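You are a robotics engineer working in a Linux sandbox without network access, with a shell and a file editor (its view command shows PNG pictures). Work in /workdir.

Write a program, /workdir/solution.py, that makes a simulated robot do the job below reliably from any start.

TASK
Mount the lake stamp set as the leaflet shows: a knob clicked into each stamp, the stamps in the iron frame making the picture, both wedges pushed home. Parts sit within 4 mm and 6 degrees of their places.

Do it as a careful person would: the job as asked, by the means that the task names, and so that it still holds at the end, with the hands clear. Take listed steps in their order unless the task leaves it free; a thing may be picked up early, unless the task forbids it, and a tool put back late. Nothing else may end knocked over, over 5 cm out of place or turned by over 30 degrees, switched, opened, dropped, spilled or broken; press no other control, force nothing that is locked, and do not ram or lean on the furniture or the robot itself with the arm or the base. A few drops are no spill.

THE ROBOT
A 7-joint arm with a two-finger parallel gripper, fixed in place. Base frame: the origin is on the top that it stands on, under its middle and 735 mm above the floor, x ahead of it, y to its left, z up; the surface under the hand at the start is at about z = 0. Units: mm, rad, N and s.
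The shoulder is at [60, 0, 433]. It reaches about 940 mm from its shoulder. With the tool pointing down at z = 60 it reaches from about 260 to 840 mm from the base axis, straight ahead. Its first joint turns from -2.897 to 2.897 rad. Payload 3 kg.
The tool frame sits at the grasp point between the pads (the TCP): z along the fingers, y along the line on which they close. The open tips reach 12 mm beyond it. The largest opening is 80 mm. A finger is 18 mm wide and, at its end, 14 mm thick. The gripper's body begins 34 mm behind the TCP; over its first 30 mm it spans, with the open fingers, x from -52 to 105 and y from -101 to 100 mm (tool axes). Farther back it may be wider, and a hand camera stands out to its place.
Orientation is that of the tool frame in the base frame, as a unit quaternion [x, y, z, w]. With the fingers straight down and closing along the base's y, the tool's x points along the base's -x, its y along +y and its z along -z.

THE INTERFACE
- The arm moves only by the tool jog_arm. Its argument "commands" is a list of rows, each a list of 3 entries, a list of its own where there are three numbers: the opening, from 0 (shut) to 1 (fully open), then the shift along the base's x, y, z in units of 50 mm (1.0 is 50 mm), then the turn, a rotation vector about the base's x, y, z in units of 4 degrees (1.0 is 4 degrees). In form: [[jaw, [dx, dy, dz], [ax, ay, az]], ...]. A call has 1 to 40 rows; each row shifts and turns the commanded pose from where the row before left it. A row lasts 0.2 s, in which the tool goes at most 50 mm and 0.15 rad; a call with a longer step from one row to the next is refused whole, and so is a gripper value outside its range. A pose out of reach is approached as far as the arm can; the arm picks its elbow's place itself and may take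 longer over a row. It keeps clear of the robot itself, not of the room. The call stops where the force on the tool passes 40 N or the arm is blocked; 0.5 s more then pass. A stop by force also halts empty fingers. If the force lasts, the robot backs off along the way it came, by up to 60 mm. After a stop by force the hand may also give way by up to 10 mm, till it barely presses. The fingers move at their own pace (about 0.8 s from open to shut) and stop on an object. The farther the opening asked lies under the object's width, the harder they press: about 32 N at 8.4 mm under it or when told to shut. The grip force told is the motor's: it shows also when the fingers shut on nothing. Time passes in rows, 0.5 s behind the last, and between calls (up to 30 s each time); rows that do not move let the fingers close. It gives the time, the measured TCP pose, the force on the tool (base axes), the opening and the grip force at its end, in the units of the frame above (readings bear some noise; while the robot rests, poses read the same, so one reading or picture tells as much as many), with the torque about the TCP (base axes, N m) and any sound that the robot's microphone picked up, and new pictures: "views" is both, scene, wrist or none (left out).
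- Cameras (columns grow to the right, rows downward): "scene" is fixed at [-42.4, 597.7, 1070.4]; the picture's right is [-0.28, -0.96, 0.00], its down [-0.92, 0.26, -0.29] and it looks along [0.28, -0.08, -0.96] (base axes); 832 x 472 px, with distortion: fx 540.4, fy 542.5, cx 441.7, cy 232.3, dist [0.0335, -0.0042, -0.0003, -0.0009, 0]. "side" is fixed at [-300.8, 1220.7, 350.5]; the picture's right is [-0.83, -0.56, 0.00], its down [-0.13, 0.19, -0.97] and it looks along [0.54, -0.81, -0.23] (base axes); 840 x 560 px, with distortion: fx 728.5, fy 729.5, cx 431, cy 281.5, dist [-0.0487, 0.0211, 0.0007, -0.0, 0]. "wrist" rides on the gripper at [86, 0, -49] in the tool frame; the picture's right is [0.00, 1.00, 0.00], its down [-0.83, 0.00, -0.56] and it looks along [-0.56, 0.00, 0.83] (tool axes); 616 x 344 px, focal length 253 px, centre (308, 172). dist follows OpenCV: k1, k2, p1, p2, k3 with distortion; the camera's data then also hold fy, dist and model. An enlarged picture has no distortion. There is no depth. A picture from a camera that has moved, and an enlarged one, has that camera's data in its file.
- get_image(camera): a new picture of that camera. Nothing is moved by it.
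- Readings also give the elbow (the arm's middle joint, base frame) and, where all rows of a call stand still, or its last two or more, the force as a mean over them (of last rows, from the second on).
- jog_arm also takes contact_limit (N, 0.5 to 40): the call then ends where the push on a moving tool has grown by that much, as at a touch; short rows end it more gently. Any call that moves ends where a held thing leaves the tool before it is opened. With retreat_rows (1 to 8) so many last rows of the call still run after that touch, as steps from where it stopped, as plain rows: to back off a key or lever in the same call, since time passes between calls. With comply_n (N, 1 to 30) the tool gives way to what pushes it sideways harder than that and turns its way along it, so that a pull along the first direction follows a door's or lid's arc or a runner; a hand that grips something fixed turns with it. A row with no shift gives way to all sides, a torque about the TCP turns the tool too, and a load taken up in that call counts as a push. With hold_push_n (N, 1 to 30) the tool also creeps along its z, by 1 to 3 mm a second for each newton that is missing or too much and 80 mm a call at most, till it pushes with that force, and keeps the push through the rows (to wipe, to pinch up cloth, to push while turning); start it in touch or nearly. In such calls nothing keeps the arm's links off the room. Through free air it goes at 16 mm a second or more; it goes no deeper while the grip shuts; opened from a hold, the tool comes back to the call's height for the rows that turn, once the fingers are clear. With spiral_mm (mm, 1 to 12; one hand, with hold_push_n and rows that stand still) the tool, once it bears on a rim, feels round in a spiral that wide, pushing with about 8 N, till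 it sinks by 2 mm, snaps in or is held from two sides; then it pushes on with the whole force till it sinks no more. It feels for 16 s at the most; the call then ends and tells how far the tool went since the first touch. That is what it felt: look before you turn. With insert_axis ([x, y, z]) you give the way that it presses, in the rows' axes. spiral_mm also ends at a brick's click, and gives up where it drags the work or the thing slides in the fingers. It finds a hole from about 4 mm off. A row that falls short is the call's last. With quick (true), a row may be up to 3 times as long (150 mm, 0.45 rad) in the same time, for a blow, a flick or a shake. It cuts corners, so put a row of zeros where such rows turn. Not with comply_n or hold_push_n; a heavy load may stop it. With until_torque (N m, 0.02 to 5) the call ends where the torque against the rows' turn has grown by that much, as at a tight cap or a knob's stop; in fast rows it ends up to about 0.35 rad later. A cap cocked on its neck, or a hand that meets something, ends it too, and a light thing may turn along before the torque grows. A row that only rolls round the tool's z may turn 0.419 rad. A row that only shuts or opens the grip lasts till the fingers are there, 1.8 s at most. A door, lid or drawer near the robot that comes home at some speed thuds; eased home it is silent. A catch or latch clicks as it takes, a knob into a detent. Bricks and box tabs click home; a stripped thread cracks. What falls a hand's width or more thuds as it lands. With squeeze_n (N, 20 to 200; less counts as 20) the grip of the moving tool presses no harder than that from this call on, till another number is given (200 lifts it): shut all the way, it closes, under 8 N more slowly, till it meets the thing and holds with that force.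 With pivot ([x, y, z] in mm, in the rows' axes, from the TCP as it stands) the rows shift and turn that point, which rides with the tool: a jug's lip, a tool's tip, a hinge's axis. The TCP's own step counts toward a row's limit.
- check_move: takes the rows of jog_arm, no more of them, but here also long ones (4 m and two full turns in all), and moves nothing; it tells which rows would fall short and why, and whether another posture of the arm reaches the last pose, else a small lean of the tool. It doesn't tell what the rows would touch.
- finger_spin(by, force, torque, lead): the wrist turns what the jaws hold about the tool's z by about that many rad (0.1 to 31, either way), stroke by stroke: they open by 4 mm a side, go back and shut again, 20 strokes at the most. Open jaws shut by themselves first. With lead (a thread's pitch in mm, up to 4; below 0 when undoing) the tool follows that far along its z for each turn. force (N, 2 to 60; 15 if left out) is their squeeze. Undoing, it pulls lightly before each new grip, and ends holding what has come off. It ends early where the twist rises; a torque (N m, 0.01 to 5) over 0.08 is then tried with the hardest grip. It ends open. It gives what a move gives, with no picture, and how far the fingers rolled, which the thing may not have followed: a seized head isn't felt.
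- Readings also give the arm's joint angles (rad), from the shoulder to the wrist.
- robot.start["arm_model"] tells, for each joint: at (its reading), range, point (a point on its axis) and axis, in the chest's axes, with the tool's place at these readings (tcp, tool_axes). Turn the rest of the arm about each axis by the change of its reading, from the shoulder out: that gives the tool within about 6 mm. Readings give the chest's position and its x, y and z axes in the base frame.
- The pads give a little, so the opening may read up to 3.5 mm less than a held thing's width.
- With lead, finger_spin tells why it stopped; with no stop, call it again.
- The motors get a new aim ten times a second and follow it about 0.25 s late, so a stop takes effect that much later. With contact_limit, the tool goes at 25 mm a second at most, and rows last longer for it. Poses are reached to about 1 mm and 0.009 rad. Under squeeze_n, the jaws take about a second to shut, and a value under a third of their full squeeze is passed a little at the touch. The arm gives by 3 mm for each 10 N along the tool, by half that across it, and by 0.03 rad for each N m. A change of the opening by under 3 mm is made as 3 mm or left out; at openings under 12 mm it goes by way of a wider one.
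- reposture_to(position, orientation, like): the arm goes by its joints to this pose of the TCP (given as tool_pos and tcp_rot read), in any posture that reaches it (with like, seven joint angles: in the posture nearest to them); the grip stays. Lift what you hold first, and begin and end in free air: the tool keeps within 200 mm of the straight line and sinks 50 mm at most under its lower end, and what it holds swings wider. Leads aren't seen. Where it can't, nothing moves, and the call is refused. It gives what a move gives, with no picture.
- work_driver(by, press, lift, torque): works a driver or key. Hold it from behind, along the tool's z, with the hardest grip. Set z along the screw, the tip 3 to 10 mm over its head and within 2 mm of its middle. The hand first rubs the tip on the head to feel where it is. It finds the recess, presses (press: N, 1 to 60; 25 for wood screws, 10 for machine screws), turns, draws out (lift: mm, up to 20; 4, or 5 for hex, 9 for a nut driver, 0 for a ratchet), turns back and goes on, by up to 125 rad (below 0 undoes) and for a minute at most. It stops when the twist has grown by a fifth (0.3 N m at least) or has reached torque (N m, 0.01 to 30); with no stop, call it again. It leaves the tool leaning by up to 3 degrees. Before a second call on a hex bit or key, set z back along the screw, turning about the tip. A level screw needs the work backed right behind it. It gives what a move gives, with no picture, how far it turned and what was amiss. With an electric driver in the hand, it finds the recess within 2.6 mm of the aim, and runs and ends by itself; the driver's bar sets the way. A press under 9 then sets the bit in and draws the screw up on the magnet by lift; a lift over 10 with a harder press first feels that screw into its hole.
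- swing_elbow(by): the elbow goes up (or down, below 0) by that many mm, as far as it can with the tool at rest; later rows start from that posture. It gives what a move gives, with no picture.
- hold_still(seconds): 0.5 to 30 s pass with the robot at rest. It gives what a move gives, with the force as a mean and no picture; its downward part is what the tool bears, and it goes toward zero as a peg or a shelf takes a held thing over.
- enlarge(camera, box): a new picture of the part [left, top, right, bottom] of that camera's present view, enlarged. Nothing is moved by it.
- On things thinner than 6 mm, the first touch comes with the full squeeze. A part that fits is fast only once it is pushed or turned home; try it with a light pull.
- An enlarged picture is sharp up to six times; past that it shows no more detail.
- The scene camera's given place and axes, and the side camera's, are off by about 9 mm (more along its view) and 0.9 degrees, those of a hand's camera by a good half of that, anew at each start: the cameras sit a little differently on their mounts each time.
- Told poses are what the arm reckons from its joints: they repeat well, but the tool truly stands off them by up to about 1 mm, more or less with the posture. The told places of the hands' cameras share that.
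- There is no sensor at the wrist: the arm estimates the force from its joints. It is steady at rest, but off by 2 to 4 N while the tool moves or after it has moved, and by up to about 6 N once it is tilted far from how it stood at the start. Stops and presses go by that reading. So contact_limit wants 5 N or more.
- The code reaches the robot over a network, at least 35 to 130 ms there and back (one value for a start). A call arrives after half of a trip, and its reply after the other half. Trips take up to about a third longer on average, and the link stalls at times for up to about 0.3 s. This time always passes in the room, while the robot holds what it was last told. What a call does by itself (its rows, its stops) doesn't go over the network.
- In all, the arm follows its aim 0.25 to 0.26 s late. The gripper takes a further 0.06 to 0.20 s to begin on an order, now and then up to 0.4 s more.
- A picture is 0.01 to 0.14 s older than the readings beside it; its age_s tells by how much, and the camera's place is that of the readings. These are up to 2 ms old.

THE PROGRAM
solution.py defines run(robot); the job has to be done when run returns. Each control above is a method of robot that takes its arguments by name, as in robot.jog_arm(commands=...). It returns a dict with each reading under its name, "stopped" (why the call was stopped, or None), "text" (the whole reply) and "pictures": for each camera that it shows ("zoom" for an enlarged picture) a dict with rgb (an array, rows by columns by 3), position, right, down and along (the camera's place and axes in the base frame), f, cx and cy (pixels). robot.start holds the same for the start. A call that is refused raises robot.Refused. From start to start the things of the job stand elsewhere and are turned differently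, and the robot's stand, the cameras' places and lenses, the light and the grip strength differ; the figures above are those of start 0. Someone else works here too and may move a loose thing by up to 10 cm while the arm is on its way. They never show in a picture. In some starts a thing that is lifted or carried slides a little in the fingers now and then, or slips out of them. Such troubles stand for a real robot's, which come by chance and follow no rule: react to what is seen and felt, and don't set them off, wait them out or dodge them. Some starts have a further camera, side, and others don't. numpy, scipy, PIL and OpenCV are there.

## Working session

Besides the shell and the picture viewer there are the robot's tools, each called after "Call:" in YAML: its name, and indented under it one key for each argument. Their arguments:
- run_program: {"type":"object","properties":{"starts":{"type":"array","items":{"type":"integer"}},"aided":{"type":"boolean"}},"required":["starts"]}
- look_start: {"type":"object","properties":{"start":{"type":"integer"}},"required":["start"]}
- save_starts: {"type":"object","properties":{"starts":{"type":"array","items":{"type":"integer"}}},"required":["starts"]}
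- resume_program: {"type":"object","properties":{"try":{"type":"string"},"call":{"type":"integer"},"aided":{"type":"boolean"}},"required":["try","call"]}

Start 0 reads:
t: 0.0
tool_pos: [430.0, 318.9, 333.2]
tcp_rot: [-0.001, 1.0, 0.0, 0.0]
ft_force: [0.0, 0.0, 0.0]
wrist_torque: [0.0, 0.0, 0.0]
gripper_width: 80.0
finger_force: 0.1
joint angles: [0.709, -0.04, 0.003, 2.393, 0.0, 0.787, 0.71]
elbow: [113.0, 45.9, 752.0]
chest position: [0.0, 0.1, 433.1]
chest axes: [[1.0, 0.0, 0.0], [0.0, 1.0, 0.0], [0.0, 0.0, 1.0]]
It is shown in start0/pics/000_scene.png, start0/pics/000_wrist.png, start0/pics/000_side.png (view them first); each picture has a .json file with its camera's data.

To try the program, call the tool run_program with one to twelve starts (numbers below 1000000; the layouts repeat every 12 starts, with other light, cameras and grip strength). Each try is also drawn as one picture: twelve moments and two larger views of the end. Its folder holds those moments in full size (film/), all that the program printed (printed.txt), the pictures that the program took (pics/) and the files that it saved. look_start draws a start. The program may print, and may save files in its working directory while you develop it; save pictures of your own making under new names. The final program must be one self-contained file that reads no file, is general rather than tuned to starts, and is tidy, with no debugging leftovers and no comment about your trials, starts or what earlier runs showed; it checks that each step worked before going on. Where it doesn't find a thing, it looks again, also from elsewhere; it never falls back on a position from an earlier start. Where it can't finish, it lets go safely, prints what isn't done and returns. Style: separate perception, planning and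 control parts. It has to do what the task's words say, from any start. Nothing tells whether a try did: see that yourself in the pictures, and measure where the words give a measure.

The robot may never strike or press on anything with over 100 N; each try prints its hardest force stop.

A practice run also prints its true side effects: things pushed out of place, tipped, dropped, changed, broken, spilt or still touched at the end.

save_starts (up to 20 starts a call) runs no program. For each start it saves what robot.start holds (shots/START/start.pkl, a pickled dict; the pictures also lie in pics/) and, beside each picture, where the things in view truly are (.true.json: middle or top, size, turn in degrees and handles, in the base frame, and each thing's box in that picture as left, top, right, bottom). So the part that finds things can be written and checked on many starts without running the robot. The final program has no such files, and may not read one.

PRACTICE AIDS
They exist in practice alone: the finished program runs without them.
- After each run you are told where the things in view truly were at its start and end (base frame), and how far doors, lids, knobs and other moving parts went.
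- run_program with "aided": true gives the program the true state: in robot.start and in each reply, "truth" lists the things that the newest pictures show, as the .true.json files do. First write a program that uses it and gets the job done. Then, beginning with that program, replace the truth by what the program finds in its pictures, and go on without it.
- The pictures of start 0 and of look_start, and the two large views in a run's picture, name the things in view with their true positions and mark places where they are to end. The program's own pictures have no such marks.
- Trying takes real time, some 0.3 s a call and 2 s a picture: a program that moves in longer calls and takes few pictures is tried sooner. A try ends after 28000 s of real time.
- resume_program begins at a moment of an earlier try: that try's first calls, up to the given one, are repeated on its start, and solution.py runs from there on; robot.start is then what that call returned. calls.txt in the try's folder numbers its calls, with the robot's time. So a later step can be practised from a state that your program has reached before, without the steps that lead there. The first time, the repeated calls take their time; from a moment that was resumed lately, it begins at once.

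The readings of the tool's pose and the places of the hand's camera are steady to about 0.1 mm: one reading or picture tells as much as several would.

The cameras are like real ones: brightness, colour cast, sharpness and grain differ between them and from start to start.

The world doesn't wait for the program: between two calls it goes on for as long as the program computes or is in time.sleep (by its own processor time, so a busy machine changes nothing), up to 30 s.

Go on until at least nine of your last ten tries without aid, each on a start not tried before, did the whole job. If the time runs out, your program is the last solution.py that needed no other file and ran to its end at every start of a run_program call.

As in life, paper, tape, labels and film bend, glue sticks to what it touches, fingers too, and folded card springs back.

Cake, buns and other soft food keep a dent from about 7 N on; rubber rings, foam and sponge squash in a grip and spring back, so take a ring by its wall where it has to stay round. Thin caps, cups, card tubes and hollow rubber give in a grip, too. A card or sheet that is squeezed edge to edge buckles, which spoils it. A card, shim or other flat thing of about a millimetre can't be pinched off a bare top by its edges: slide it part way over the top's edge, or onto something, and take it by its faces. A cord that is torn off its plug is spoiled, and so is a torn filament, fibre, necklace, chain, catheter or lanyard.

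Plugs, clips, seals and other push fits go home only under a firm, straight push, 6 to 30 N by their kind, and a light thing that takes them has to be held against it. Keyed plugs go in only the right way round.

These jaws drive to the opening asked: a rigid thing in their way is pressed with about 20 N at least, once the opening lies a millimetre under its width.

```bash
cd /workdir; ls -laR . | head -50; cat start0/pics/*.json; nproc; free -g; python3 -c "import cv2, scipy, numpy; print(cv2.__version__, scipy.__version__, numpy.__version__)"
```

```text
.:
total 16
drwxr-xr-x  4 agent agent 4096 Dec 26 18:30 .
drwxr-xr-x 22 root  root  4096 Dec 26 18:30 ..
drwxr-xr-x  2 agent agent 4096 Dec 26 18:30 pics
drwxr-xr-x  3 agent agent 4096 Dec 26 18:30 start0

./pics:
total 8
drwxr-xr-x 2 agent agent 4096 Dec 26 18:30 .
drwxr-xr-x 4 agent agent 4096 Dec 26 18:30 ..

./start0:
total 12
drwxr-xr-x 3 agent agent 4096 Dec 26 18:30 .
drwxr-xr-x 4 agent agent 4096 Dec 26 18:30 ..
drwxr-xr-x 2 agent agent 4096 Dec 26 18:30 pics

./start0/pics:
total 1648
drwxr-xr-x 2 agent agent   4096 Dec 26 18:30 .
drwxr-xr-x 3 agent agent   4096 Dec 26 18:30 ..
-rw-r--r-- 1 agent agent    275 Jan  1  1970 000_scene.json
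-rw-r--r-- 1 agent agent 643802 Jan  1  1970 000_scene.png
-rw-r--r-- 1 agent agent    274 Jan  1  1970 000_side.json
-rw-r--r-- 1 agent agent 677632 Jan  1  1970 000_side.png
-rw-r--r-- 1 agent agent    191 Jan  1  1970 000_wrist.json
-rw-r--r-- 1 agent agent 336065 Jan  1  1970 000_wrist.png
{"position": [-42.4, 597.7, 1070.4], "right": [-0.2765, -0.961, 0.0], "down": [-0.9207, 0.2649, -0.2867], "along": [0.2756, -0.0793, -0.958], "f": 540.4, "cx": 441.7, "cy": 232.3, "fy": 542.5, "dist": [0.0335, -0.0042, -0.0003, -0.0009, 0], "model": "radial", "age_s": 0.018}{"position": [-300.8, 1220.7, 350.5], "right": [-0.8288, -0.5595, 0.0], "down": [-0.1313, 0.1946, -0.9721], "along": [0.5438, -0.8057, -0.2347], "f": 728.5, "cx": 431.0, "cy": 281.5, "fy": 729.5, "dist": [-0.0487, 0.0211, 0.0007, -0.0, 0], "model": "radial", "age_s": 0.039}{"position": [343.5, 319.7, 381.1], "right": [-0.0013, 1.0, 0.0001], "down": [0.8262, 0.001, 0.5634], "along": [0.5634, 0.0008, -0.8262], "f": 252.9, "cx": 308.0, "cy": 172.0, "age_s": 0.041}2
               total        used        free      shared  buff/cache   available
Mem:               3           0           3           0           0           3
Swap:              0           0           0
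4.12.0 1.16.1 2.3.5
```

View /workdir/start0/pics/000_scene.png

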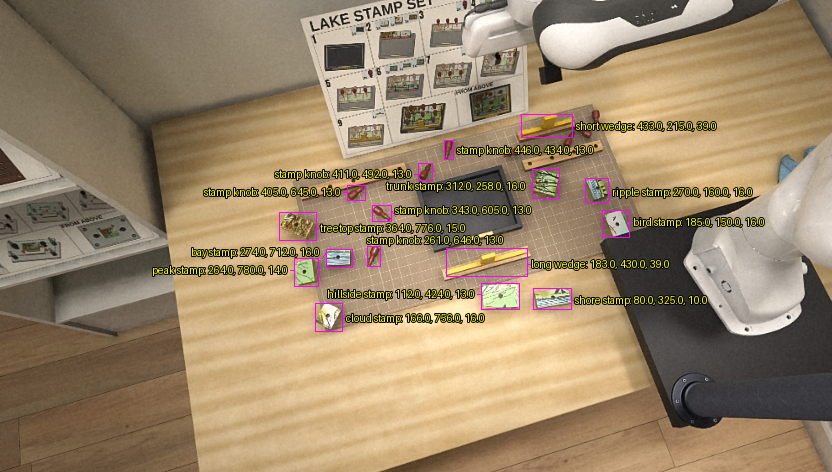

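View /workdir/start0/pics/000_wrist.png

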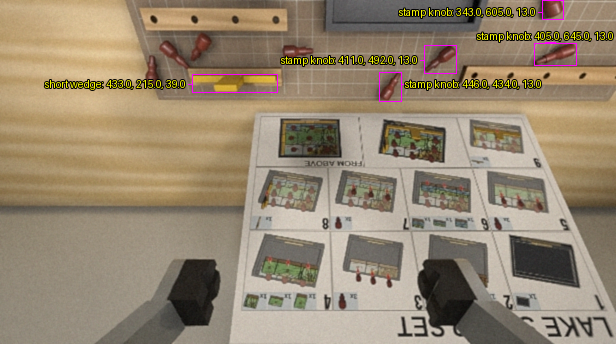

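View /workdir/start0/pics/000_side.png

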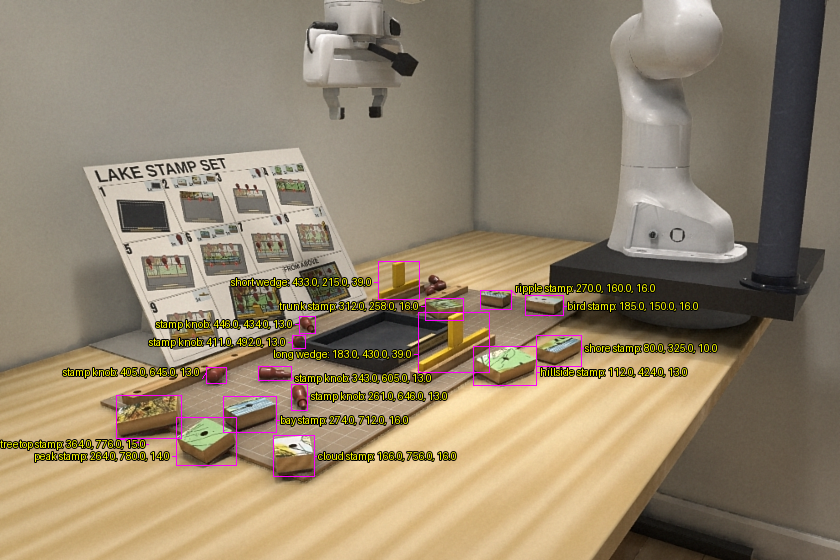

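Call:
save_starts:
  starts: [0,1,2,3,4,5,6,7,8,9,10,11]

```text
shots/0: start.pkl, pics/000_scene.true.json, pics/000_wrist.true.json, pics/000_side.true.json
shots/1: start.pkl, pics/000_scene.true.json, pics/000_wrist.true.json, pics/000_side.true.json
shots/2: start.pkl, pics/000_scene.true.json, pics/000_wrist.true.json, pics/000_side.true.json
shots/3: start.pkl, pics/000_scene.true.json, pics/000_wrist.true.json, pics/000_side.true.json
shots/4: start.pkl, pics/000_scene.true.json, pics/000_wrist.true.json, pics/000_side.true.json
shots/5: start.pkl, pics/000_scene.true.json, pics/000_wrist.true.json, pics/000_side.true.json
shots/6: start.pkl, pics/000_scene.true.json, pics/000_wrist.true.json, pics/000_side.true.json
shots/7: start.pkl, pics/000_scene.true.json, pics/000_wrist.true.json, pics/000_side.true.json
shots/8: start.pkl, pics/000_scene.true.json, pics/000_wrist.true.json, pics/000_side.true.json
shots/9: start.pkl, pics/000_scene.true.json, pics/000_wrist.true.json, pics/000_side.true.json
shots/10: start.pkl, pics/000_scene.true.json, pics/000_wrist.true.json, pics/000_side.true.json
shots/11: start.pkl, pics/000_scene.true.json, pics/000_wrist.true.json, pics/000_side.true.json
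```

Call:
look_start:
  start: 1

```text
t: 0.0
tool_pos: [12.8, 466.8, 318.4]
tcp_rot: [0.0, 1.0, 0.0, 0.001]
ft_force: [0.0, 0.0, 0.0]
wrist_torque: [0.0, 0.0, 0.0]
gripper_width: 80.0
finger_force: 0.2
joint angles: [1.122, -0.077, 0.55, 2.468, 0.058, 0.74, 1.628]
elbow: [41.1, 59.9, 754.1]
chest position: [0.1, -0.0, 433.0]
chest axes: [[1.0, 0.0004, 0.0], [-0.0004, 1.0, 0.0], [0.0, 0.0, 1.0]]
pictures: runs/002_start1/pics/000_scene.png, runs/002_start1/pics/000_wrist.png, runs/002_start1/pics/000_side.png
```

```bash
cd /workdir; ls -R shots/0; cat shots/0/pics/000_scene.true.json; echo; python3 -c "
import pickle
d=pickle.load(open('shots/0/start.pkl','rb'))
for k,v in d.items():
    if k=='pictures':
        for c,p in v.items(): print(c,{a:(b if a!='rgb' else b.shape) for a,b in p.items()})
    else: print(k,v)
"
```

```text
shots/0:
pics
start.pkl

shots/0/pics:
000_scene.json
000_scene.png
000_scene.true.json
000_side.json
000_side.png
000_side.true.json
000_wrist.json
000_wrist.png
000_wrist.true.json
{"time_s": 0.0, "things": [{"name": "treetop stamp", "centre": [364.0, 776.0, 15.0], "size": [63.0, 35.0, 20.0], "yaw": 49.0, "tilt": 9, "foot_top_z": [0.0, 31.0], "box": [279, 212, 316, 240]}, {"name": "cloud stamp", "centre": [166.0, 756.0, 16.0], "size": [41.0, 35.0, 20.0], "yaw": -42.0, "tilt": 0, "foot_top_z": [6.0, 26.0], "box": [315, 303, 342, 331]}, {"name": "bird stamp", "centre": [185.0, 150.0, 16.0], "size": [53.0, 35.0, 20.0], "yaw": 180.0, "tilt": 0, "foot_top_z": [6.0, 26.0], "box": [602, 210, 629, 237]}, {"name": "trunk stamp", "centre": [312.0, 258.0, 16.0], "size": [49.0, 45.0, 20.0], "yaw": -32.0, "tilt": 0, "foot_top_z": [6.0, 26.0], "box": [532, 169, 559, 198]}, {"name": "hillside stamp", "centre": [112.0, 424.0, 13.0], "size": [71.0, 45.0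, 20.0], "yaw": -103.0, "tilt": 9, "foot_top_z": [0.0, 26.0], "box": [481, 283, 519, 309]}, {"name": "peak stamp", "centre": [264.0, 780.0, 14.0], "size": [37.0, 45.0, 20.0], "yaw": -95.0, "tilt": 13, "foot_top_z": [0.0, 28.0], "box": [294, 258, 318, 286]}, {"name": "ripple stamp", "centre": [270.0, 160.0, 16.0], "size": [43.0, 31.0, 20.0], "yaw": 180.0, "tilt": 0, "foot_top_z": [6.0, 26.0], "box": [585, 178, 608, 202]}, {"name": "shore stamp", "centre": [80.0, 325.0, 10.0], "size": [67.0, 31.0, 20.0], "yaw": -97.0, "tilt": 0, "foot_top_z": [0.0, 20.0], "box": [533, 288, 571, 309]}, {"name": "bay stamp", "centre": [274.0, 712.0, 16.0], "size": [47.0, 31.0, 20.0], "yaw": -104.0, "tilt": 0, "foot_top_z": [6.0, 26.0], "box": [326, 249, 352, 267]}, {"name": "short wedge", "centre": [433.0, 215.0, 39.0], "size": [112.0, 8.0, 66.0], "yaw": -90.0, "tilt": 0, "foot_top_z": [6.0, 72.0], "box": [521, 114, 572, 137]}, {"name": "long wedge", "centre": [183.0, 430.0, 39.0], "size": [167.0, 8.0, 66.0], "yaw": -90.0, "tilt": 0, "foot_top_z": [6.0, 72.0], "box": [446, 248, 527, 276]}, {"name": "stamp knob", "centre": [343.0, 605.0, 13.0], "size": [17.0, 17.0, 41.0], "yaw": -81.0, "tilt": 81, "foot_top_z": [0.0, 27.0], "box": [372, 205, 391, 221]}, {"name": "stamp knob", "centre": [411.0, 492.0, 13.0], "size": [17.0, 17.0, 41.0], "yaw": 18.0, "tilt": 81, "foot_top_z": [0.0, 27.0], "box": [418, 163, 432, 180]}, {"name": "stamp knob", "centre": [405.0, 645.0, 13.0], "size": [17.0, 17.0, 41.0], "yaw": -1.0, "tilt": 81, "foot_top_z": [0.0, 27.0], "box": [347, 185, 365, 200]}, {"name": "stamp knob", "centre": [446.0, 434.0, 13.0], "size": [17.0, 17.0, 41.0], "yaw": -146.0, "tilt": 81, "foot_top_z": [0.0, 27.0], "box": [444, 140, 453, 159]}, {"name": "stamp knob", "centre": [261.0, 646.0, 13.0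], "size": [17.0, 17.0, 41.0], "yaw": -157.0, "tilt": 81, "foot_top_z": [0.0, 27.0], "box": [367, 246, 380, 266]}]}
stopped None
text t: 0.0
tool_pos: [430.0, 318.9, 333.2]
tcp_rot: [-0.001, 1.0, 0.0, 0.0]
ft_force: [0.0, 0.0, 0.0]
wrist_torque: [0.0, 0.0, 0.0]
gripper_width: 80.0
finger_force: 0.1
joint angles: [0.709, -0.04, 0.003, 2.393, 0.0, 0.787, 0.71]
elbow: [113.0, 45.9, 752.0]
chest position: [0.0, 0.1, 433.1]
chest axes: [[1.0, 0.0, 0.0], [0.0, 1.0, 0.0], [0.0, 0.0, 1.0]]
t 0.0
tool_pos [430.0, 318.9, 333.2]
tcp_rot [-0.001, 1.0, 0.0, 0.0]
ft_force [0.0, 0.0, 0.0]
wrist_torque [0.0, 0.0, 0.0]
gripper_width 80.0
finger_force 0.1
joint angles [0.709, -0.04, 0.003, 2.393, 0.0, 0.787, 0.71]
elbow [113.0, 45.9, 752.0]
chest position [0.0, 0.1, 433.1]
chest axes [[1.0, 0.0, 0.0], [0.0, 1.0, 0.0], [0.0, 0.0, 1.0]]
scene {'position': array([ -42.4,  597.7, 1070.4]), 'right': array([-0.2765, -0.961 ,  0.    ]), 'down': array([-0.9207,  0.2649, -0.2867]), 'along': array([ 0.2756, -0.0793, -0.958 ]), 'f': 540.4, 'cx': 441.7, 'cy': 232.3, 'fy': 542.5, 'dist': array([ 0.0335, -0.0042, -0.0003, -0.0009,  0.    ]), 'model': 'radial', 'age_s': 0.018, 'rgb': (472, 832, 3)}
wrist {'position': array([343.5, 319.7, 381.1]), 'right': array([-1.3e-03,  1.0e+00,  1.0e-04]), 'down': array([0.8262, 0.001 , 0.5634]), 'along': array([ 5.634e-01,  8.000e-04, -8.262e-01]), 'f': 252.9, 'cx': 308.0, 'cy': 172.0, 'age_s': 0.041, 'rgb': (344, 616, 3)}
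side {'position': array([-300.8, 1220.7,  350.5]), 'right': array([-0.8288, -0.5595,  0.    ]), 'down': array([-0.1313,  0.1946, -0.9721]), 'along': array([ 0.5438, -0.8057, -0.2347]), 'f': 728.5, 'cx': 431.0, 'cy': 281.5, 'fy': 729.5, 'dist': array([-0.0487,  0.0211,  0.0007, -0.    ,  0.    ]), 'model': 'radial', 'age_s': 0.039, 'rgb': (560, 840, 3)}
arm_model {'at': [0.70791, -0.03979, 0.00314, 2.39267, 0.0, 0.78784, 0.71], 'range': [[-2.86234, 2.86234], [-1.72788, 1.72788], [-2.86234, 2.86234], [0.10472, 3.03687], [-2.86234, 2.86234], [-0.57596, 3.12414], [-3.64774, 2.07694]], 'point': [[60.0, 0.0, 0.0], [60.0, 0.0, 0.0], [50.5, -8.2, 315.8], [112.9, 45.6, 319.1], [363.4, 261.3, 106.9], [363.4, 261.3, 106.9], [430.1, 318.8, 0.0]], 'axis': [[0.0, 0.0, 1.0], [-0.6502, 0.7598, 0.0], [-0.0302, -0.0258, 0.9992], [-0.6526, 0.7577, -0.0001], [0.5375, 0.4629, -0.7048], [-0.6526, 0.7577, -0.0001], [0.0007, 0.0004, -1.0]], 'slides': [False, False, False, False, False, False, False], 'tcp': [430.2, 318.9, -100.0], 'tool_axes': [[-1.0, -0.001, -0.0007], [-0.001, 1.0, 0.0004], [0.0007, 0.0004, -1.0]]}
```

```bash
cd /workdir; mkdir -p dev; python3 -c "
import cv2, numpy as np
for g in range(3):
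    ims=[cv2.imread(f'shots/{i}/pics/000_scene.png') for i in range(4*g,4*g+4)]
    print([i.shape for i in ims])
    ims=[cv2.resize(i,(832,472)) for i in ims]
    cv2.imwrite(f'dev/m{g}.png',np.vstack([np.hstack(ims[:2]),np.hstack(ims[2:])]))
"
```

```text
[(472, 832, 3), (472, 832, 3), (472, 832, 3), (472, 832, 3)]
[(472, 832, 3), (472, 832, 3), (472, 832, 3), (472, 832, 3)]
[(472, 832, 3), (472, 832, 3), (472, 832, 3), (472, 832, 3)]
```

View /workdir/dev/m0.png

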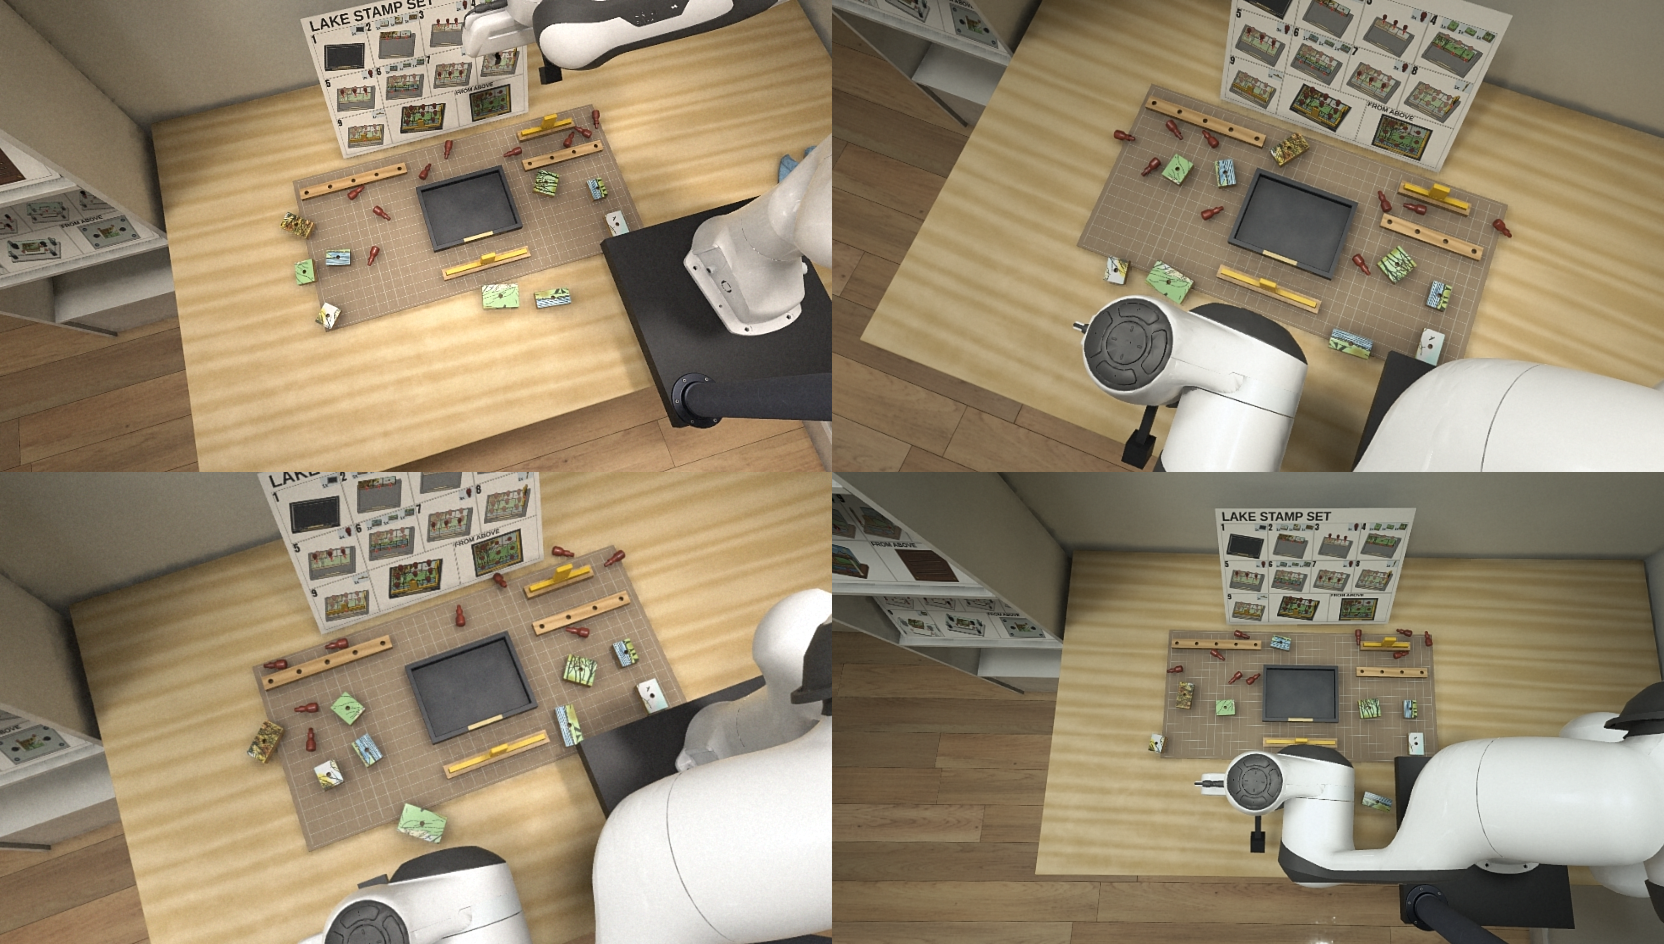

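View /workdir/dev/m1.png

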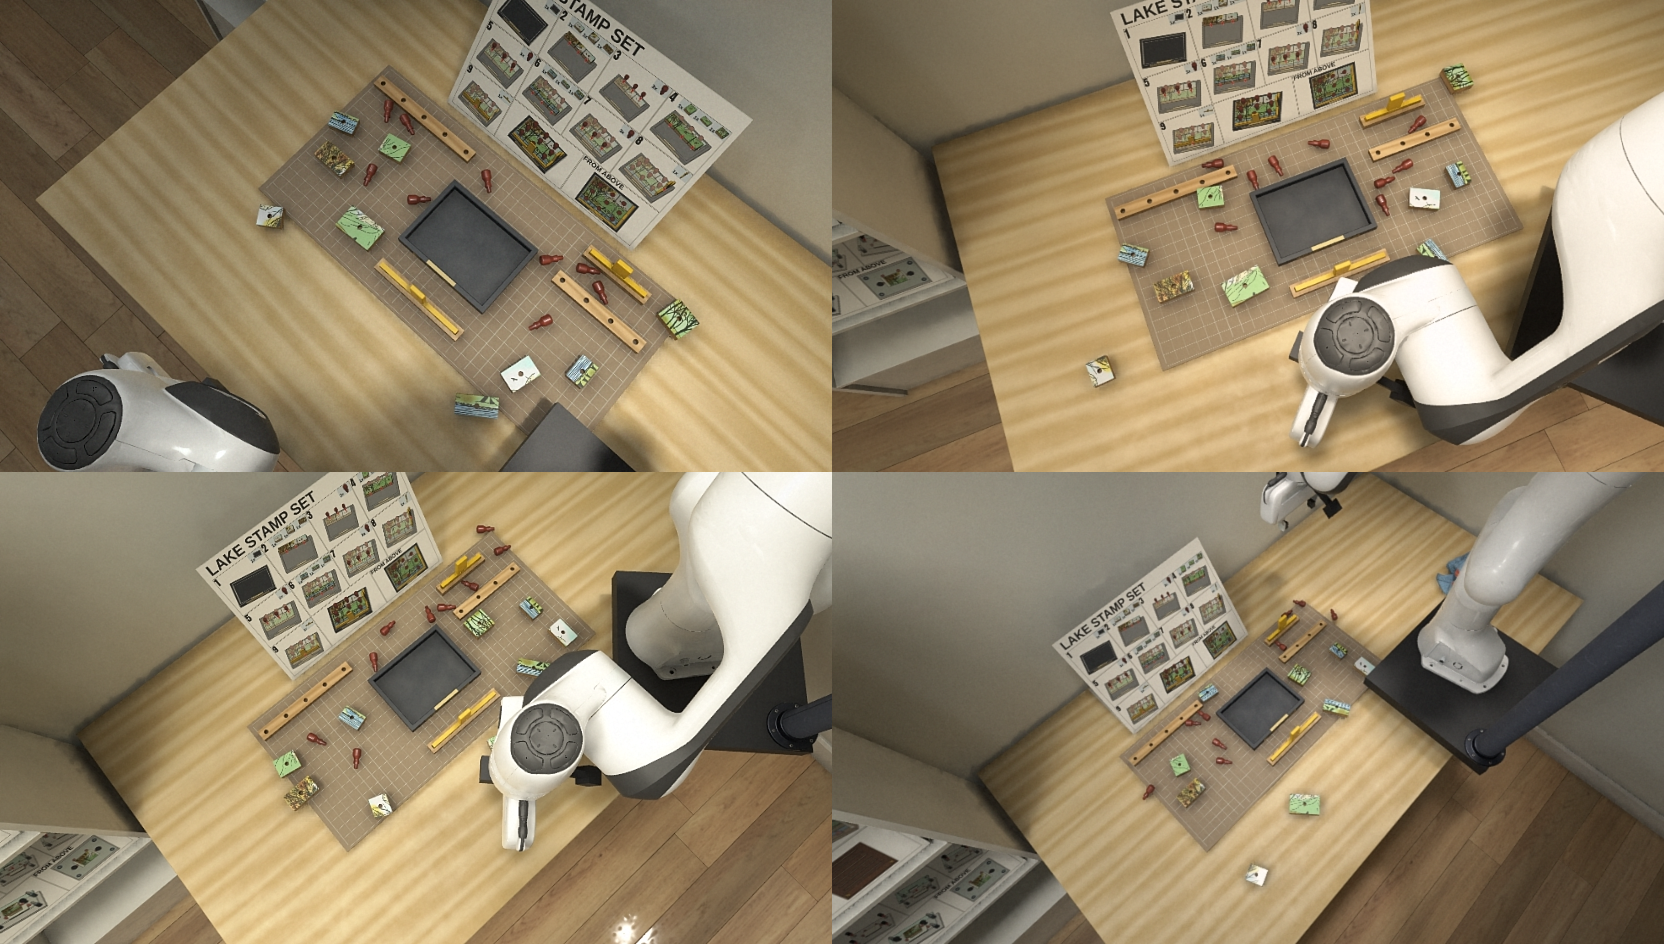

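View /workdir/dev/m2.png

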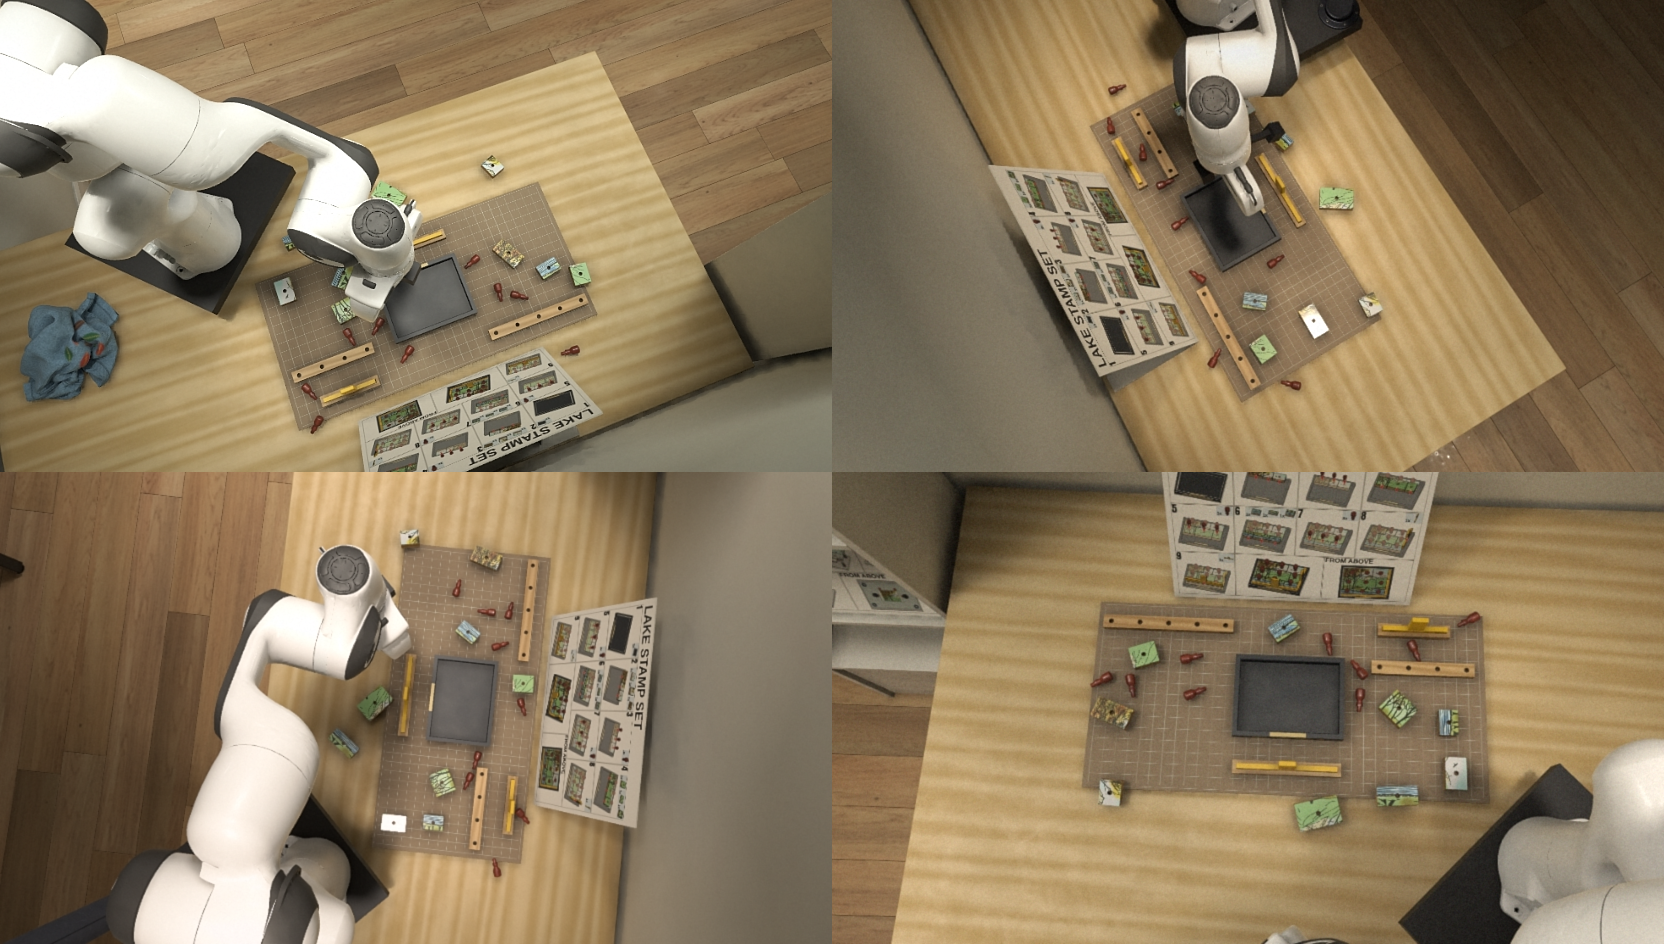

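```bash
cd /workdir; python3 -c "
import json,glob,pickle
for i in range(12):
    d=pickle.load(open(f'shots/{i}/start.pkl','rb'))
    print('---',i,d['tool_pos'],d['tcp_rot'],list(d['pictures']),d['joint angles'], d['pictures']['wrist']['f'], d['pictures']['scene']['position'])
    seen={}
    for f in glob.glob(f'shots/{i}/pics/*.true.json'):
        for t in json.load(open(f))['things']:
            seen[(t['name'],tuple(t['centre']))]=t
    for k,t in sorted(seen.items()):
        print('  ',t['name'],t['centre'],t['yaw'],t['tilt'],t['foot_top_z'], {a:b for a,b in t.items() if a not in ('name','centre','yaw','tilt','foot_top_z','size','box')} or '')
" | sed 's/\.0\b//g'
```

```text
--- 0 [430, 318.9, 333.2] [-0.001, 1, 0, 0] ['scene', 'wrist', 'side'] [0.709, -0.04, 0.003, 2.393, 0, 0.787, 0.71] 252.9 [ -42.4  597.7 1070.4]
   bay stamp [274, 712, 16] -104 0 [6, 26] 
   bird stamp [185, 150, 16] 180 0 [6, 26] 
   cloud stamp [166, 756, 16] -42 0 [6, 26] 
   hillside stamp [112, 424, 13] -103 9 [0, 26] 
   long wedge [183, 430, 39] -90 0 [6, 72] 
   peak stamp [264, 780, 14] -95 13 [0, 28] 
   ripple stamp [270, 160, 16] 180 0 [6, 26] 
   shore stamp [80, 325, 10] -97 0 [0, 20] 
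   short wedge [433, 215, 39] -90 0 [6, 72] 
   stamp knob [261, 646, 13] -157 81 [0, 27] 
   stamp knob [343, 605, 13] -81 81 [0, 27] 
   stamp knob [405, 645, 13] -1 81 [0, 27] 
   stamp knob [411, 492, 13] 18 81 [0, 27] 
   stamp knob [446, 434, 13] -146 81 [0, 27] 
   treetop stamp [364, 776, 15] 49 9 [0, 31] 
   trunk stamp [312, 258, 16] -32 0 [6, 26] 
--- 1 [12.8, 466.8, 318.4] [0, 1, 0, 0.001] ['scene', 'wrist', 'side'] [1.122, -0.077, 0.55, 2.468, 0.058, 0.74, 1.628] 252.9 [  14.5  344.4 1075.8]
   bay stamp [348, 573, 16] 29 0 [6, 26] 
   bird stamp [185, 150, 16] -180 0 [6, 26] 
   cloud stamp [124, 682, 13] -172 10 [0, 27] 
   hillside stamp [136, 590, 16] -101 12 [0, 32] 
   long wedge [183, 430, 39] -90 0 [6, 72] 
   peak stamp [325, 654, 16] 78 0 [6, 26] 
   ripple stamp [270, 160, 16] -180 0 [6, 26] 
   shore stamp [144, 272, 16] 93 0 [6, 26] 
   short wedge [433, 215, 39] -90 0 [6, 72] 
   stamp knob [276, 569, 13] 18 81 [0, 27] 
   stamp knob [314, 704, 13] -146 81 [0, 27] 
   stamp knob [353, 771, 12] 3 101 [-3, 26] 
   stamp knob [395, 690, 13] -60 81 [0, 27] 
   stamp knob [402, 626, 13] 120 81 [0, 27] 
   treetop stamp [430, 483, 16] 144 0 [6, 26] 
   trunk stamp [296, 241, 16] 150 0 [6, 26] 
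--- 2 [6.6, 559, 246] [-0.001, 1, 0, 0] ['scene', 'wrist', 'side'] [2.103, 0.344, -0.436, 2.175, 0.234, 0.665, 1.504] 252.9 [  43.6  489.4 1083. ]
   bay stamp [261, 529, 16] 15 0 [6, 26] 
   bird stamp [185, 50, 16] -180 0 [6, 26] 
   cloud stamp [244, 600, 16] 6 0 [6, 26] 
   hillside stamp [119, 484, 14] 52 6 [0, 28] 
   long wedge [183, 330, 39] -90 0 [6, 72] 
   peak stamp [339, 537, 16] 119 0 [6, 26] 
   ripple stamp [270, 60, 16] -180 0 [6, 26] 
   shore stamp [186, 200, 16] 174 0 [6, 26] 
   short wedge [433, 115, 39] -90 0 [6, 72] 
   stamp knob [312, 612, 13] 45 81 [0, 27] 
   stamp knob [365, 603, 13] 136 81 [0, 27] 
   stamp knob [434, 302, 13] 45 81 [0, 27] 
   stamp knob [455, 521, 13] 141 81 [0, 27] 
   stamp knob [456, 630, 13] 134 81 [0, 27] 
   treetop stamp [333, 681, 15] 132 8 [0, 30] 
   trunk stamp [268, 145, 16] -126 0 [6, 26] 
--- 3 [72.3, 519.2, 261.1] [0, 1, 0, 0] ['scene', 'wrist', 'side'] [1.686, 0.182, -0.138, 2.328, 0.044, 0.634, 1.517] 252.9 [  56.4  499.3 1104.2]
   bay stamp [435, 481, 16] -103 0 [6, 26] 
   bird stamp [185, 150, 16] 180 0 [6, 26] 
   cloud stamp [174, 775, 15] -12 16 [-1, 31] 
   hillside stamp [118, 453, 13] 83 8 [0, 27] 
   long wedge [183, 430, 39] -90 0 [6, 72] 
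   peak stamp [265, 615, 16] -176 0 [6, 26] 
   ripple stamp [270, 160, 16] 180 0 [6, 26] 
   shore stamp [46, 247, 10] 73 0 [0, 20] 
   short wedge [433, 215, 39] -90 0 [6, 72] 
   stamp knob [343, 548, 13] 10 81 [0, 27] 
   stamp knob [343, 595, 13] -168 81 [0, 27] 
   stamp knob [361, 747, 13] 161 81 [0, 27] 
   stamp knob [401, 640, 13] -62 81 [0, 27] 
   stamp knob [456, 581, 13] -47 81 [0, 27] 
   treetop stamp [294, 716, 16] -8 0 [6, 26] 
   trunk stamp [270, 260, 16] -82 0 [6, 26] 
--- 4 [-176.7, 521.3, 270.9] [0, 1, 0.001, 0] ['scene', 'wrist', 'side'] [2.302, 0.304, -0.309, 2.131, 0.138, 0.724, 1.902] 252.9 [  -9.2  305.2 1084.2]
   bay stamp [275, 791, 16] -71 0 [6, 26] 
   bird stamp [152, 279, 16] -16 0 [6, 26] 
   cloud stamp [69, 761, 13] 123 8 [0, 27] 
   hillside stamp [155, 634, 16] -86 0 [6, 26] 
   long wedge [133, 480, 39] -90 0 [6, 72] 
   peak stamp [300, 691, 16] 12 0 [6, 26] 
   ripple stamp [220, 210, 16] -180 0 [6, 26] 
   shore stamp [71, 298, 14] -54 7 [0, 28] 
   short wedge [383, 265, 39] -90 0 [6, 72] 
   stamp knob [236, 692, 13] -100 81 [0, 27] 
   stamp knob [261, 597, 13] 18 81 [0, 27] 
   stamp knob [346, 752, 13] -85 81 [0, 27] 
   stamp knob [351, 708, 13] -49 81 [0, 27] 
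   stamp knob [365, 532, 13] -68 81 [0, 27] 
   treetop stamp [215, 755, 16] -90 0 [6, 26] 
   trunk stamp [389, 147, 16] -103 0 [6, 26] 
--- 5 [399, 358.3, 247.3] [0, 1, 0, 0] ['scene', 'wrist', 'side'] [0.824, 0.15, -0.01, 2.423, 0.003, 0.569, 0.812] 252.9 [ 428.4  459.6 1089. ]
   bay stamp [775, 288, 16] -172 0 [6, 26] 
   bird stamp [345, -10, 16] -163 0 [6, 26] 
   cloud stamp [736, 486, 10] 138 0 [0, 20] 
   hillside stamp [574, 262, 16] -128 0 [6, 26] 
   long wedge [433, 175, 39] -135 0 [6, 72] 
   peak stamp [697, 138, 16] 121 0 [6, 26] 
   ripple stamp [304, -78, 16] 135 0 [6, 26] 
   shore stamp [291, 87, 16] -31 0 [6, 26] 
   short wedge [458, -154, 39] -135 0 [6, 72] 
   stamp knob [560, -40, 13] 74 81 [0, 27] 
   stamp knob [614, 33, 13] -155 81 [0, 27] 
   stamp knob [640, 76, 13] -164 81 [0, 27] 
   stamp knob [650, 177, 13] -96 81 [0, 27] 
   stamp knob [723, 76, 13] 90 81 [0, 27] 
   treetop stamp [686, 311, 16] -135 0 [6, 26] 
   trunk stamp [369, -267, 13] -44 9 [0, 27] 
--- 6 [359.6, 325.5, 297.4] [0, 1, 0, 0] ['scene', 'wrist', 'side'] [0.768, -0.094, 0.059, 2.569, 0.009, 0.667, 0.82] 252.9 [ 452.8  449.4 1107.3]
   bay stamp [660, 184, 16] 151 0 [6, 26] 
   bird stamp [237, -25, 16] 135 0 [6, 26] 
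   cloud stamp [586, 356, 16] -64 0 [6, 26] 
   hillside stamp [349, 233, 10] -62 0 [0, 20] 
   long wedge [433, 175, 39] -135 0 [6, 72] 
   peak stamp [778, 286, 16] 125 0 [6, 26] 
   ripple stamp [304, -78, 16] 135 0 [6, 26] 
   shore stamp [296, 57, 16] 172 0 [6, 26] 
   short wedge [458, -154, 39] -135 0 [6, 72] 
   stamp knob [520, -56, 13] -5 81 [0, 27] 
   stamp knob [606, -19, 13] -66 81 [0, 27] 
   stamp knob [628, 60, 13] 164 81 [0, 27] 
   stamp knob [644, 265, 13] 151 81 [0, 27] 
   stamp knob [728, 232, 13] -141 81 [0, 27] 
   treetop stamp [743, 341, 16] -134 0 [6, 26] 
   trunk stamp [413, -35, 16] 45 0 [6, 26] 
--- 7 [466.4, 133.5, 348.5] [0.001, 1, 0, 0] ['scene', 'wrist', 'side'] [0.281, -0.243, 0.037, 2.571, 0.012, 0.813, 0.309] 252.9 [ -52.2  738.8 1043.9]
   bay stamp [434, 499, 16] -97 0 [6, 26] 
   bird stamp [185, 150, 16] -180 0 [6, 26] 
   cloud stamp [24, 724, 10] -156 0 [0, 20] 
   hillside stamp [52, 535, 10] -139 0 [0, 20] 
   long wedge [183, 430, 39] -90 0 [6, 72] 
   peak stamp [336, 679, 16] -109 0 [6, 26] 
   ripple stamp [270, 160, 16] -180 0 [6, 26] 
   shore stamp [161, 294, 16] 29 0 [6, 26] 
   short wedge [433, 215, 39] -90 0 [6, 72] 
   stamp knob [267, 596, 13] -83 81 [0, 27] 
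   stamp knob [308, 574, 13] -107 81 [0, 27] 
   stamp knob [343, 777, 11] 128 66 [-7, 29] 
   stamp knob [398, 549, 14] 8 86 [4, 24] 
   stamp knob [400, 582, 13] -80 81 [0, 27] 
   treetop stamp [265, 705, 16] -90 0 [6, 26] 
   trunk stamp [296, 290, 16] -170 0 [6, 26] 
--- 8 [470.6, 60.7, 292.8] [0.001, 1, 0, 0] ['scene', 'wrist', 'side'] [0.117, -0.159, 0.031, 2.66, 0.007, 0.641, 0.143] 252.9 [ 642.3 -143.3 1405.4]
   bay stamp [740, 259, 16] -124 0 [6, 26] 
   bird stamp [237, -25, 16] 135 0 [6, 26] 
   cloud stamp [533, 432, 10] -24 0 [0, 20] 
   hillside stamp [346, 267, 10] 176 0 [0, 20] 
   long wedge [433, 175, 39] -135 0 [6, 72] 
   peak stamp [808, 275, 16] 38 0 [6, 26] 
   ripple stamp [198, 85, 10] -129 0 [0, 20] 
   shore stamp [334, 63, 16] -86 0 [6, 26] 
   short wedge [458, -154, 39] -135 0 [6, 72] 
   stamp knob [534, -39, 13] -39 81 [0, 27] 
   stamp knob [580, 203, 13] -56 81 [0, 27] 
   stamp knob [662, 166, 13] 9 81 [0, 27] 
   stamp knob [705, 177, 13] 71 81 [0, 27] 
   stamp knob [850, 112, 8] 132 81 [-6, 21] 
   treetop stamp [646, 253, 16] -18 0 [6, 26] 
   trunk stamp [375, -7, 16] -127 0 [6, 26] 
--- 9 [236.9, 423.1, 261.8] [-0.001, 1, 0, 0] ['scene', 'wrist', 'side'] [1.171, 0.031, 0.003, 2.534, 0, 0.576, 1.173] 252.9 [ 365.9  802.3 1371.5]
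   bay stamp [298, 611, 16] -38 0 [6, 26] 
   bird stamp [116, 232, 16] 4 0 [6, 26] 
   cloud stamp [98, 735, 16] 87 0 [6, 26] 
   hillside stamp [38, 507, 10] -32 0 [0, 20] 
   long wedge [133, 430, 39] -90 0 [6, 72] 
   peak stamp [331, 702, 16] -175 0 [6, 26] 
   ripple stamp [220, 160, 16] -180 0 [6, 26] 
   shore stamp [77, 323, 14] -74 10 [0, 28] 
   short wedge [383, 215, 39] -90 0 [6, 72] 
   stamp knob [218, 558, 13] -114 81 [0, 27] 
   stamp knob [317, 789, 8] 85 81 [-5, 21] 
   stamp knob [352, 386, 13] -110 81 [0, 27] 
   stamp knob [375, 504, 13] -5 81 [0, 27] 
   stamp knob [423, 668, 11] -32 98 [-3, 24] 
   treetop stamp [215, 705, 16] -90 0 [6, 26] 
   trunk stamp [220, 260, 16] -82 0 [6, 26] 
--- 10 [473.2, 299.2, 335.1] [0.001, 1, 0, 0] ['scene', 'wrist', 'side'] [0.623, 0.016, 0.003, 2.318, 0, 0.808, 0.628] 252.9 [ 436.5   41.4 1450.3]
   bay stamp [624, 197, 16] 102 0 [6, 26] 
   bird stamp [237, -25, 16] 135 0 [6, 26] 
   cloud stamp [656, 442, 15] 146 15 [-1, 30] 
   hillside stamp [368, 204, 14] -177 6 [0, 28] 
   long wedge [433, 175, 39] -135 0 [6, 72] 
   peak stamp [647, 33, 16] 48 0 [6, 26] 
   ripple stamp [304, -78, 16] 135 0 [6, 26] 
   shore stamp [258, 179, 10] 98 0 [0, 20] 
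   short wedge [458, -154, 39] -135 0 [6, 72] 
   stamp knob [615, -6, 13] -50 81 [0, 27] 
   stamp knob [663, 130, 13] 41 81 [0, 27] 
   stamp knob [670, 290, 13] 95 81 [0, 27] 
   stamp knob [687, 207, 13] -168 81 [0, 27] 
   stamp knob [729, 177, 13] 95 81 [0, 27] 
   treetop stamp [760, 300, 16] -62 0 [6, 26] 
   trunk stamp [373, -23, 16] 72 0 [6, 26] 
--- 11 [257.3, 423.6, 314.8] [-0.001, 1, 0, 0.001] ['scene', 'wrist', 'side'] [1.103, -0.065, 0.031, 2.478, 0.002, 0.726, 1.133] 252.9 [ 340.1  301.2 1099.3]
   bay stamp [615, 11, 16] 81 0 [6, 26] 
   bird stamp [237, -25, 16] 135 0 [6, 26] 
   cloud stamp [602, 413, 15] 131 15 [-1, 30] 
   hillside stamp [346, 187, 13] 60 9 [0, 26] 
   long wedge [433, 175, 39] -135 0 [6, 72] 
   peak stamp [743, 221, 16] -25 0 [6, 26] 
   ripple stamp [304, -78, 16] 135 0 [6, 26] 
   shore stamp [276, 73, 16] 49 0 [6, 26] 
   short wedge [458, -154, 39] -135 0 [6, 72] 
   stamp knob [543, -28, 13] -153 81 [0, 27] 
   stamp knob [636, 200, 13] -48 81 [0, 27] 
   stamp knob [687, 163, 13] -56 81 [0, 27] 
   stamp knob [719, 272, 13] -151 81 [0, 27] 
   stamp knob [761, 304, 13] 134 81 [0, 27] 
   treetop stamp [701, 327, 16] -156 0 [6, 26] 
   trunk stamp [378, -33, 16] -179 0 [6, 26] 
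```

```bash
cd /workdir; cat > solution.py <<'E'
def run(robot):
    print([a for a in dir(robot) if not a.startswith('_')])
    for cam, box in [("side",[70,140,230,260]),("side",[190,130,350,250]),("side",[100,230,260,370]),("side",[220,210,380,330]),
                     ("scene",[300,0,420,80]),("scene",[400,0,540,80]),("scene",[320,70,440,160]),("scene",[420,60,540,140]),
                     ("scene",[400,150,540,290]),("side",[290,250,500,380]),("side",[100,350,320,490]),("wrist",[260,105,360,170]),("wrist",[360,105,460,170])]:
        r=robot.enlarge(camera=cam,box=box)
        p=r['pictures']['zoom']
        print({k:(v if k!='rgb' else v.shape) for k,v in p.items()})
    print(r['text'])
E
```

```text
(no output)
```

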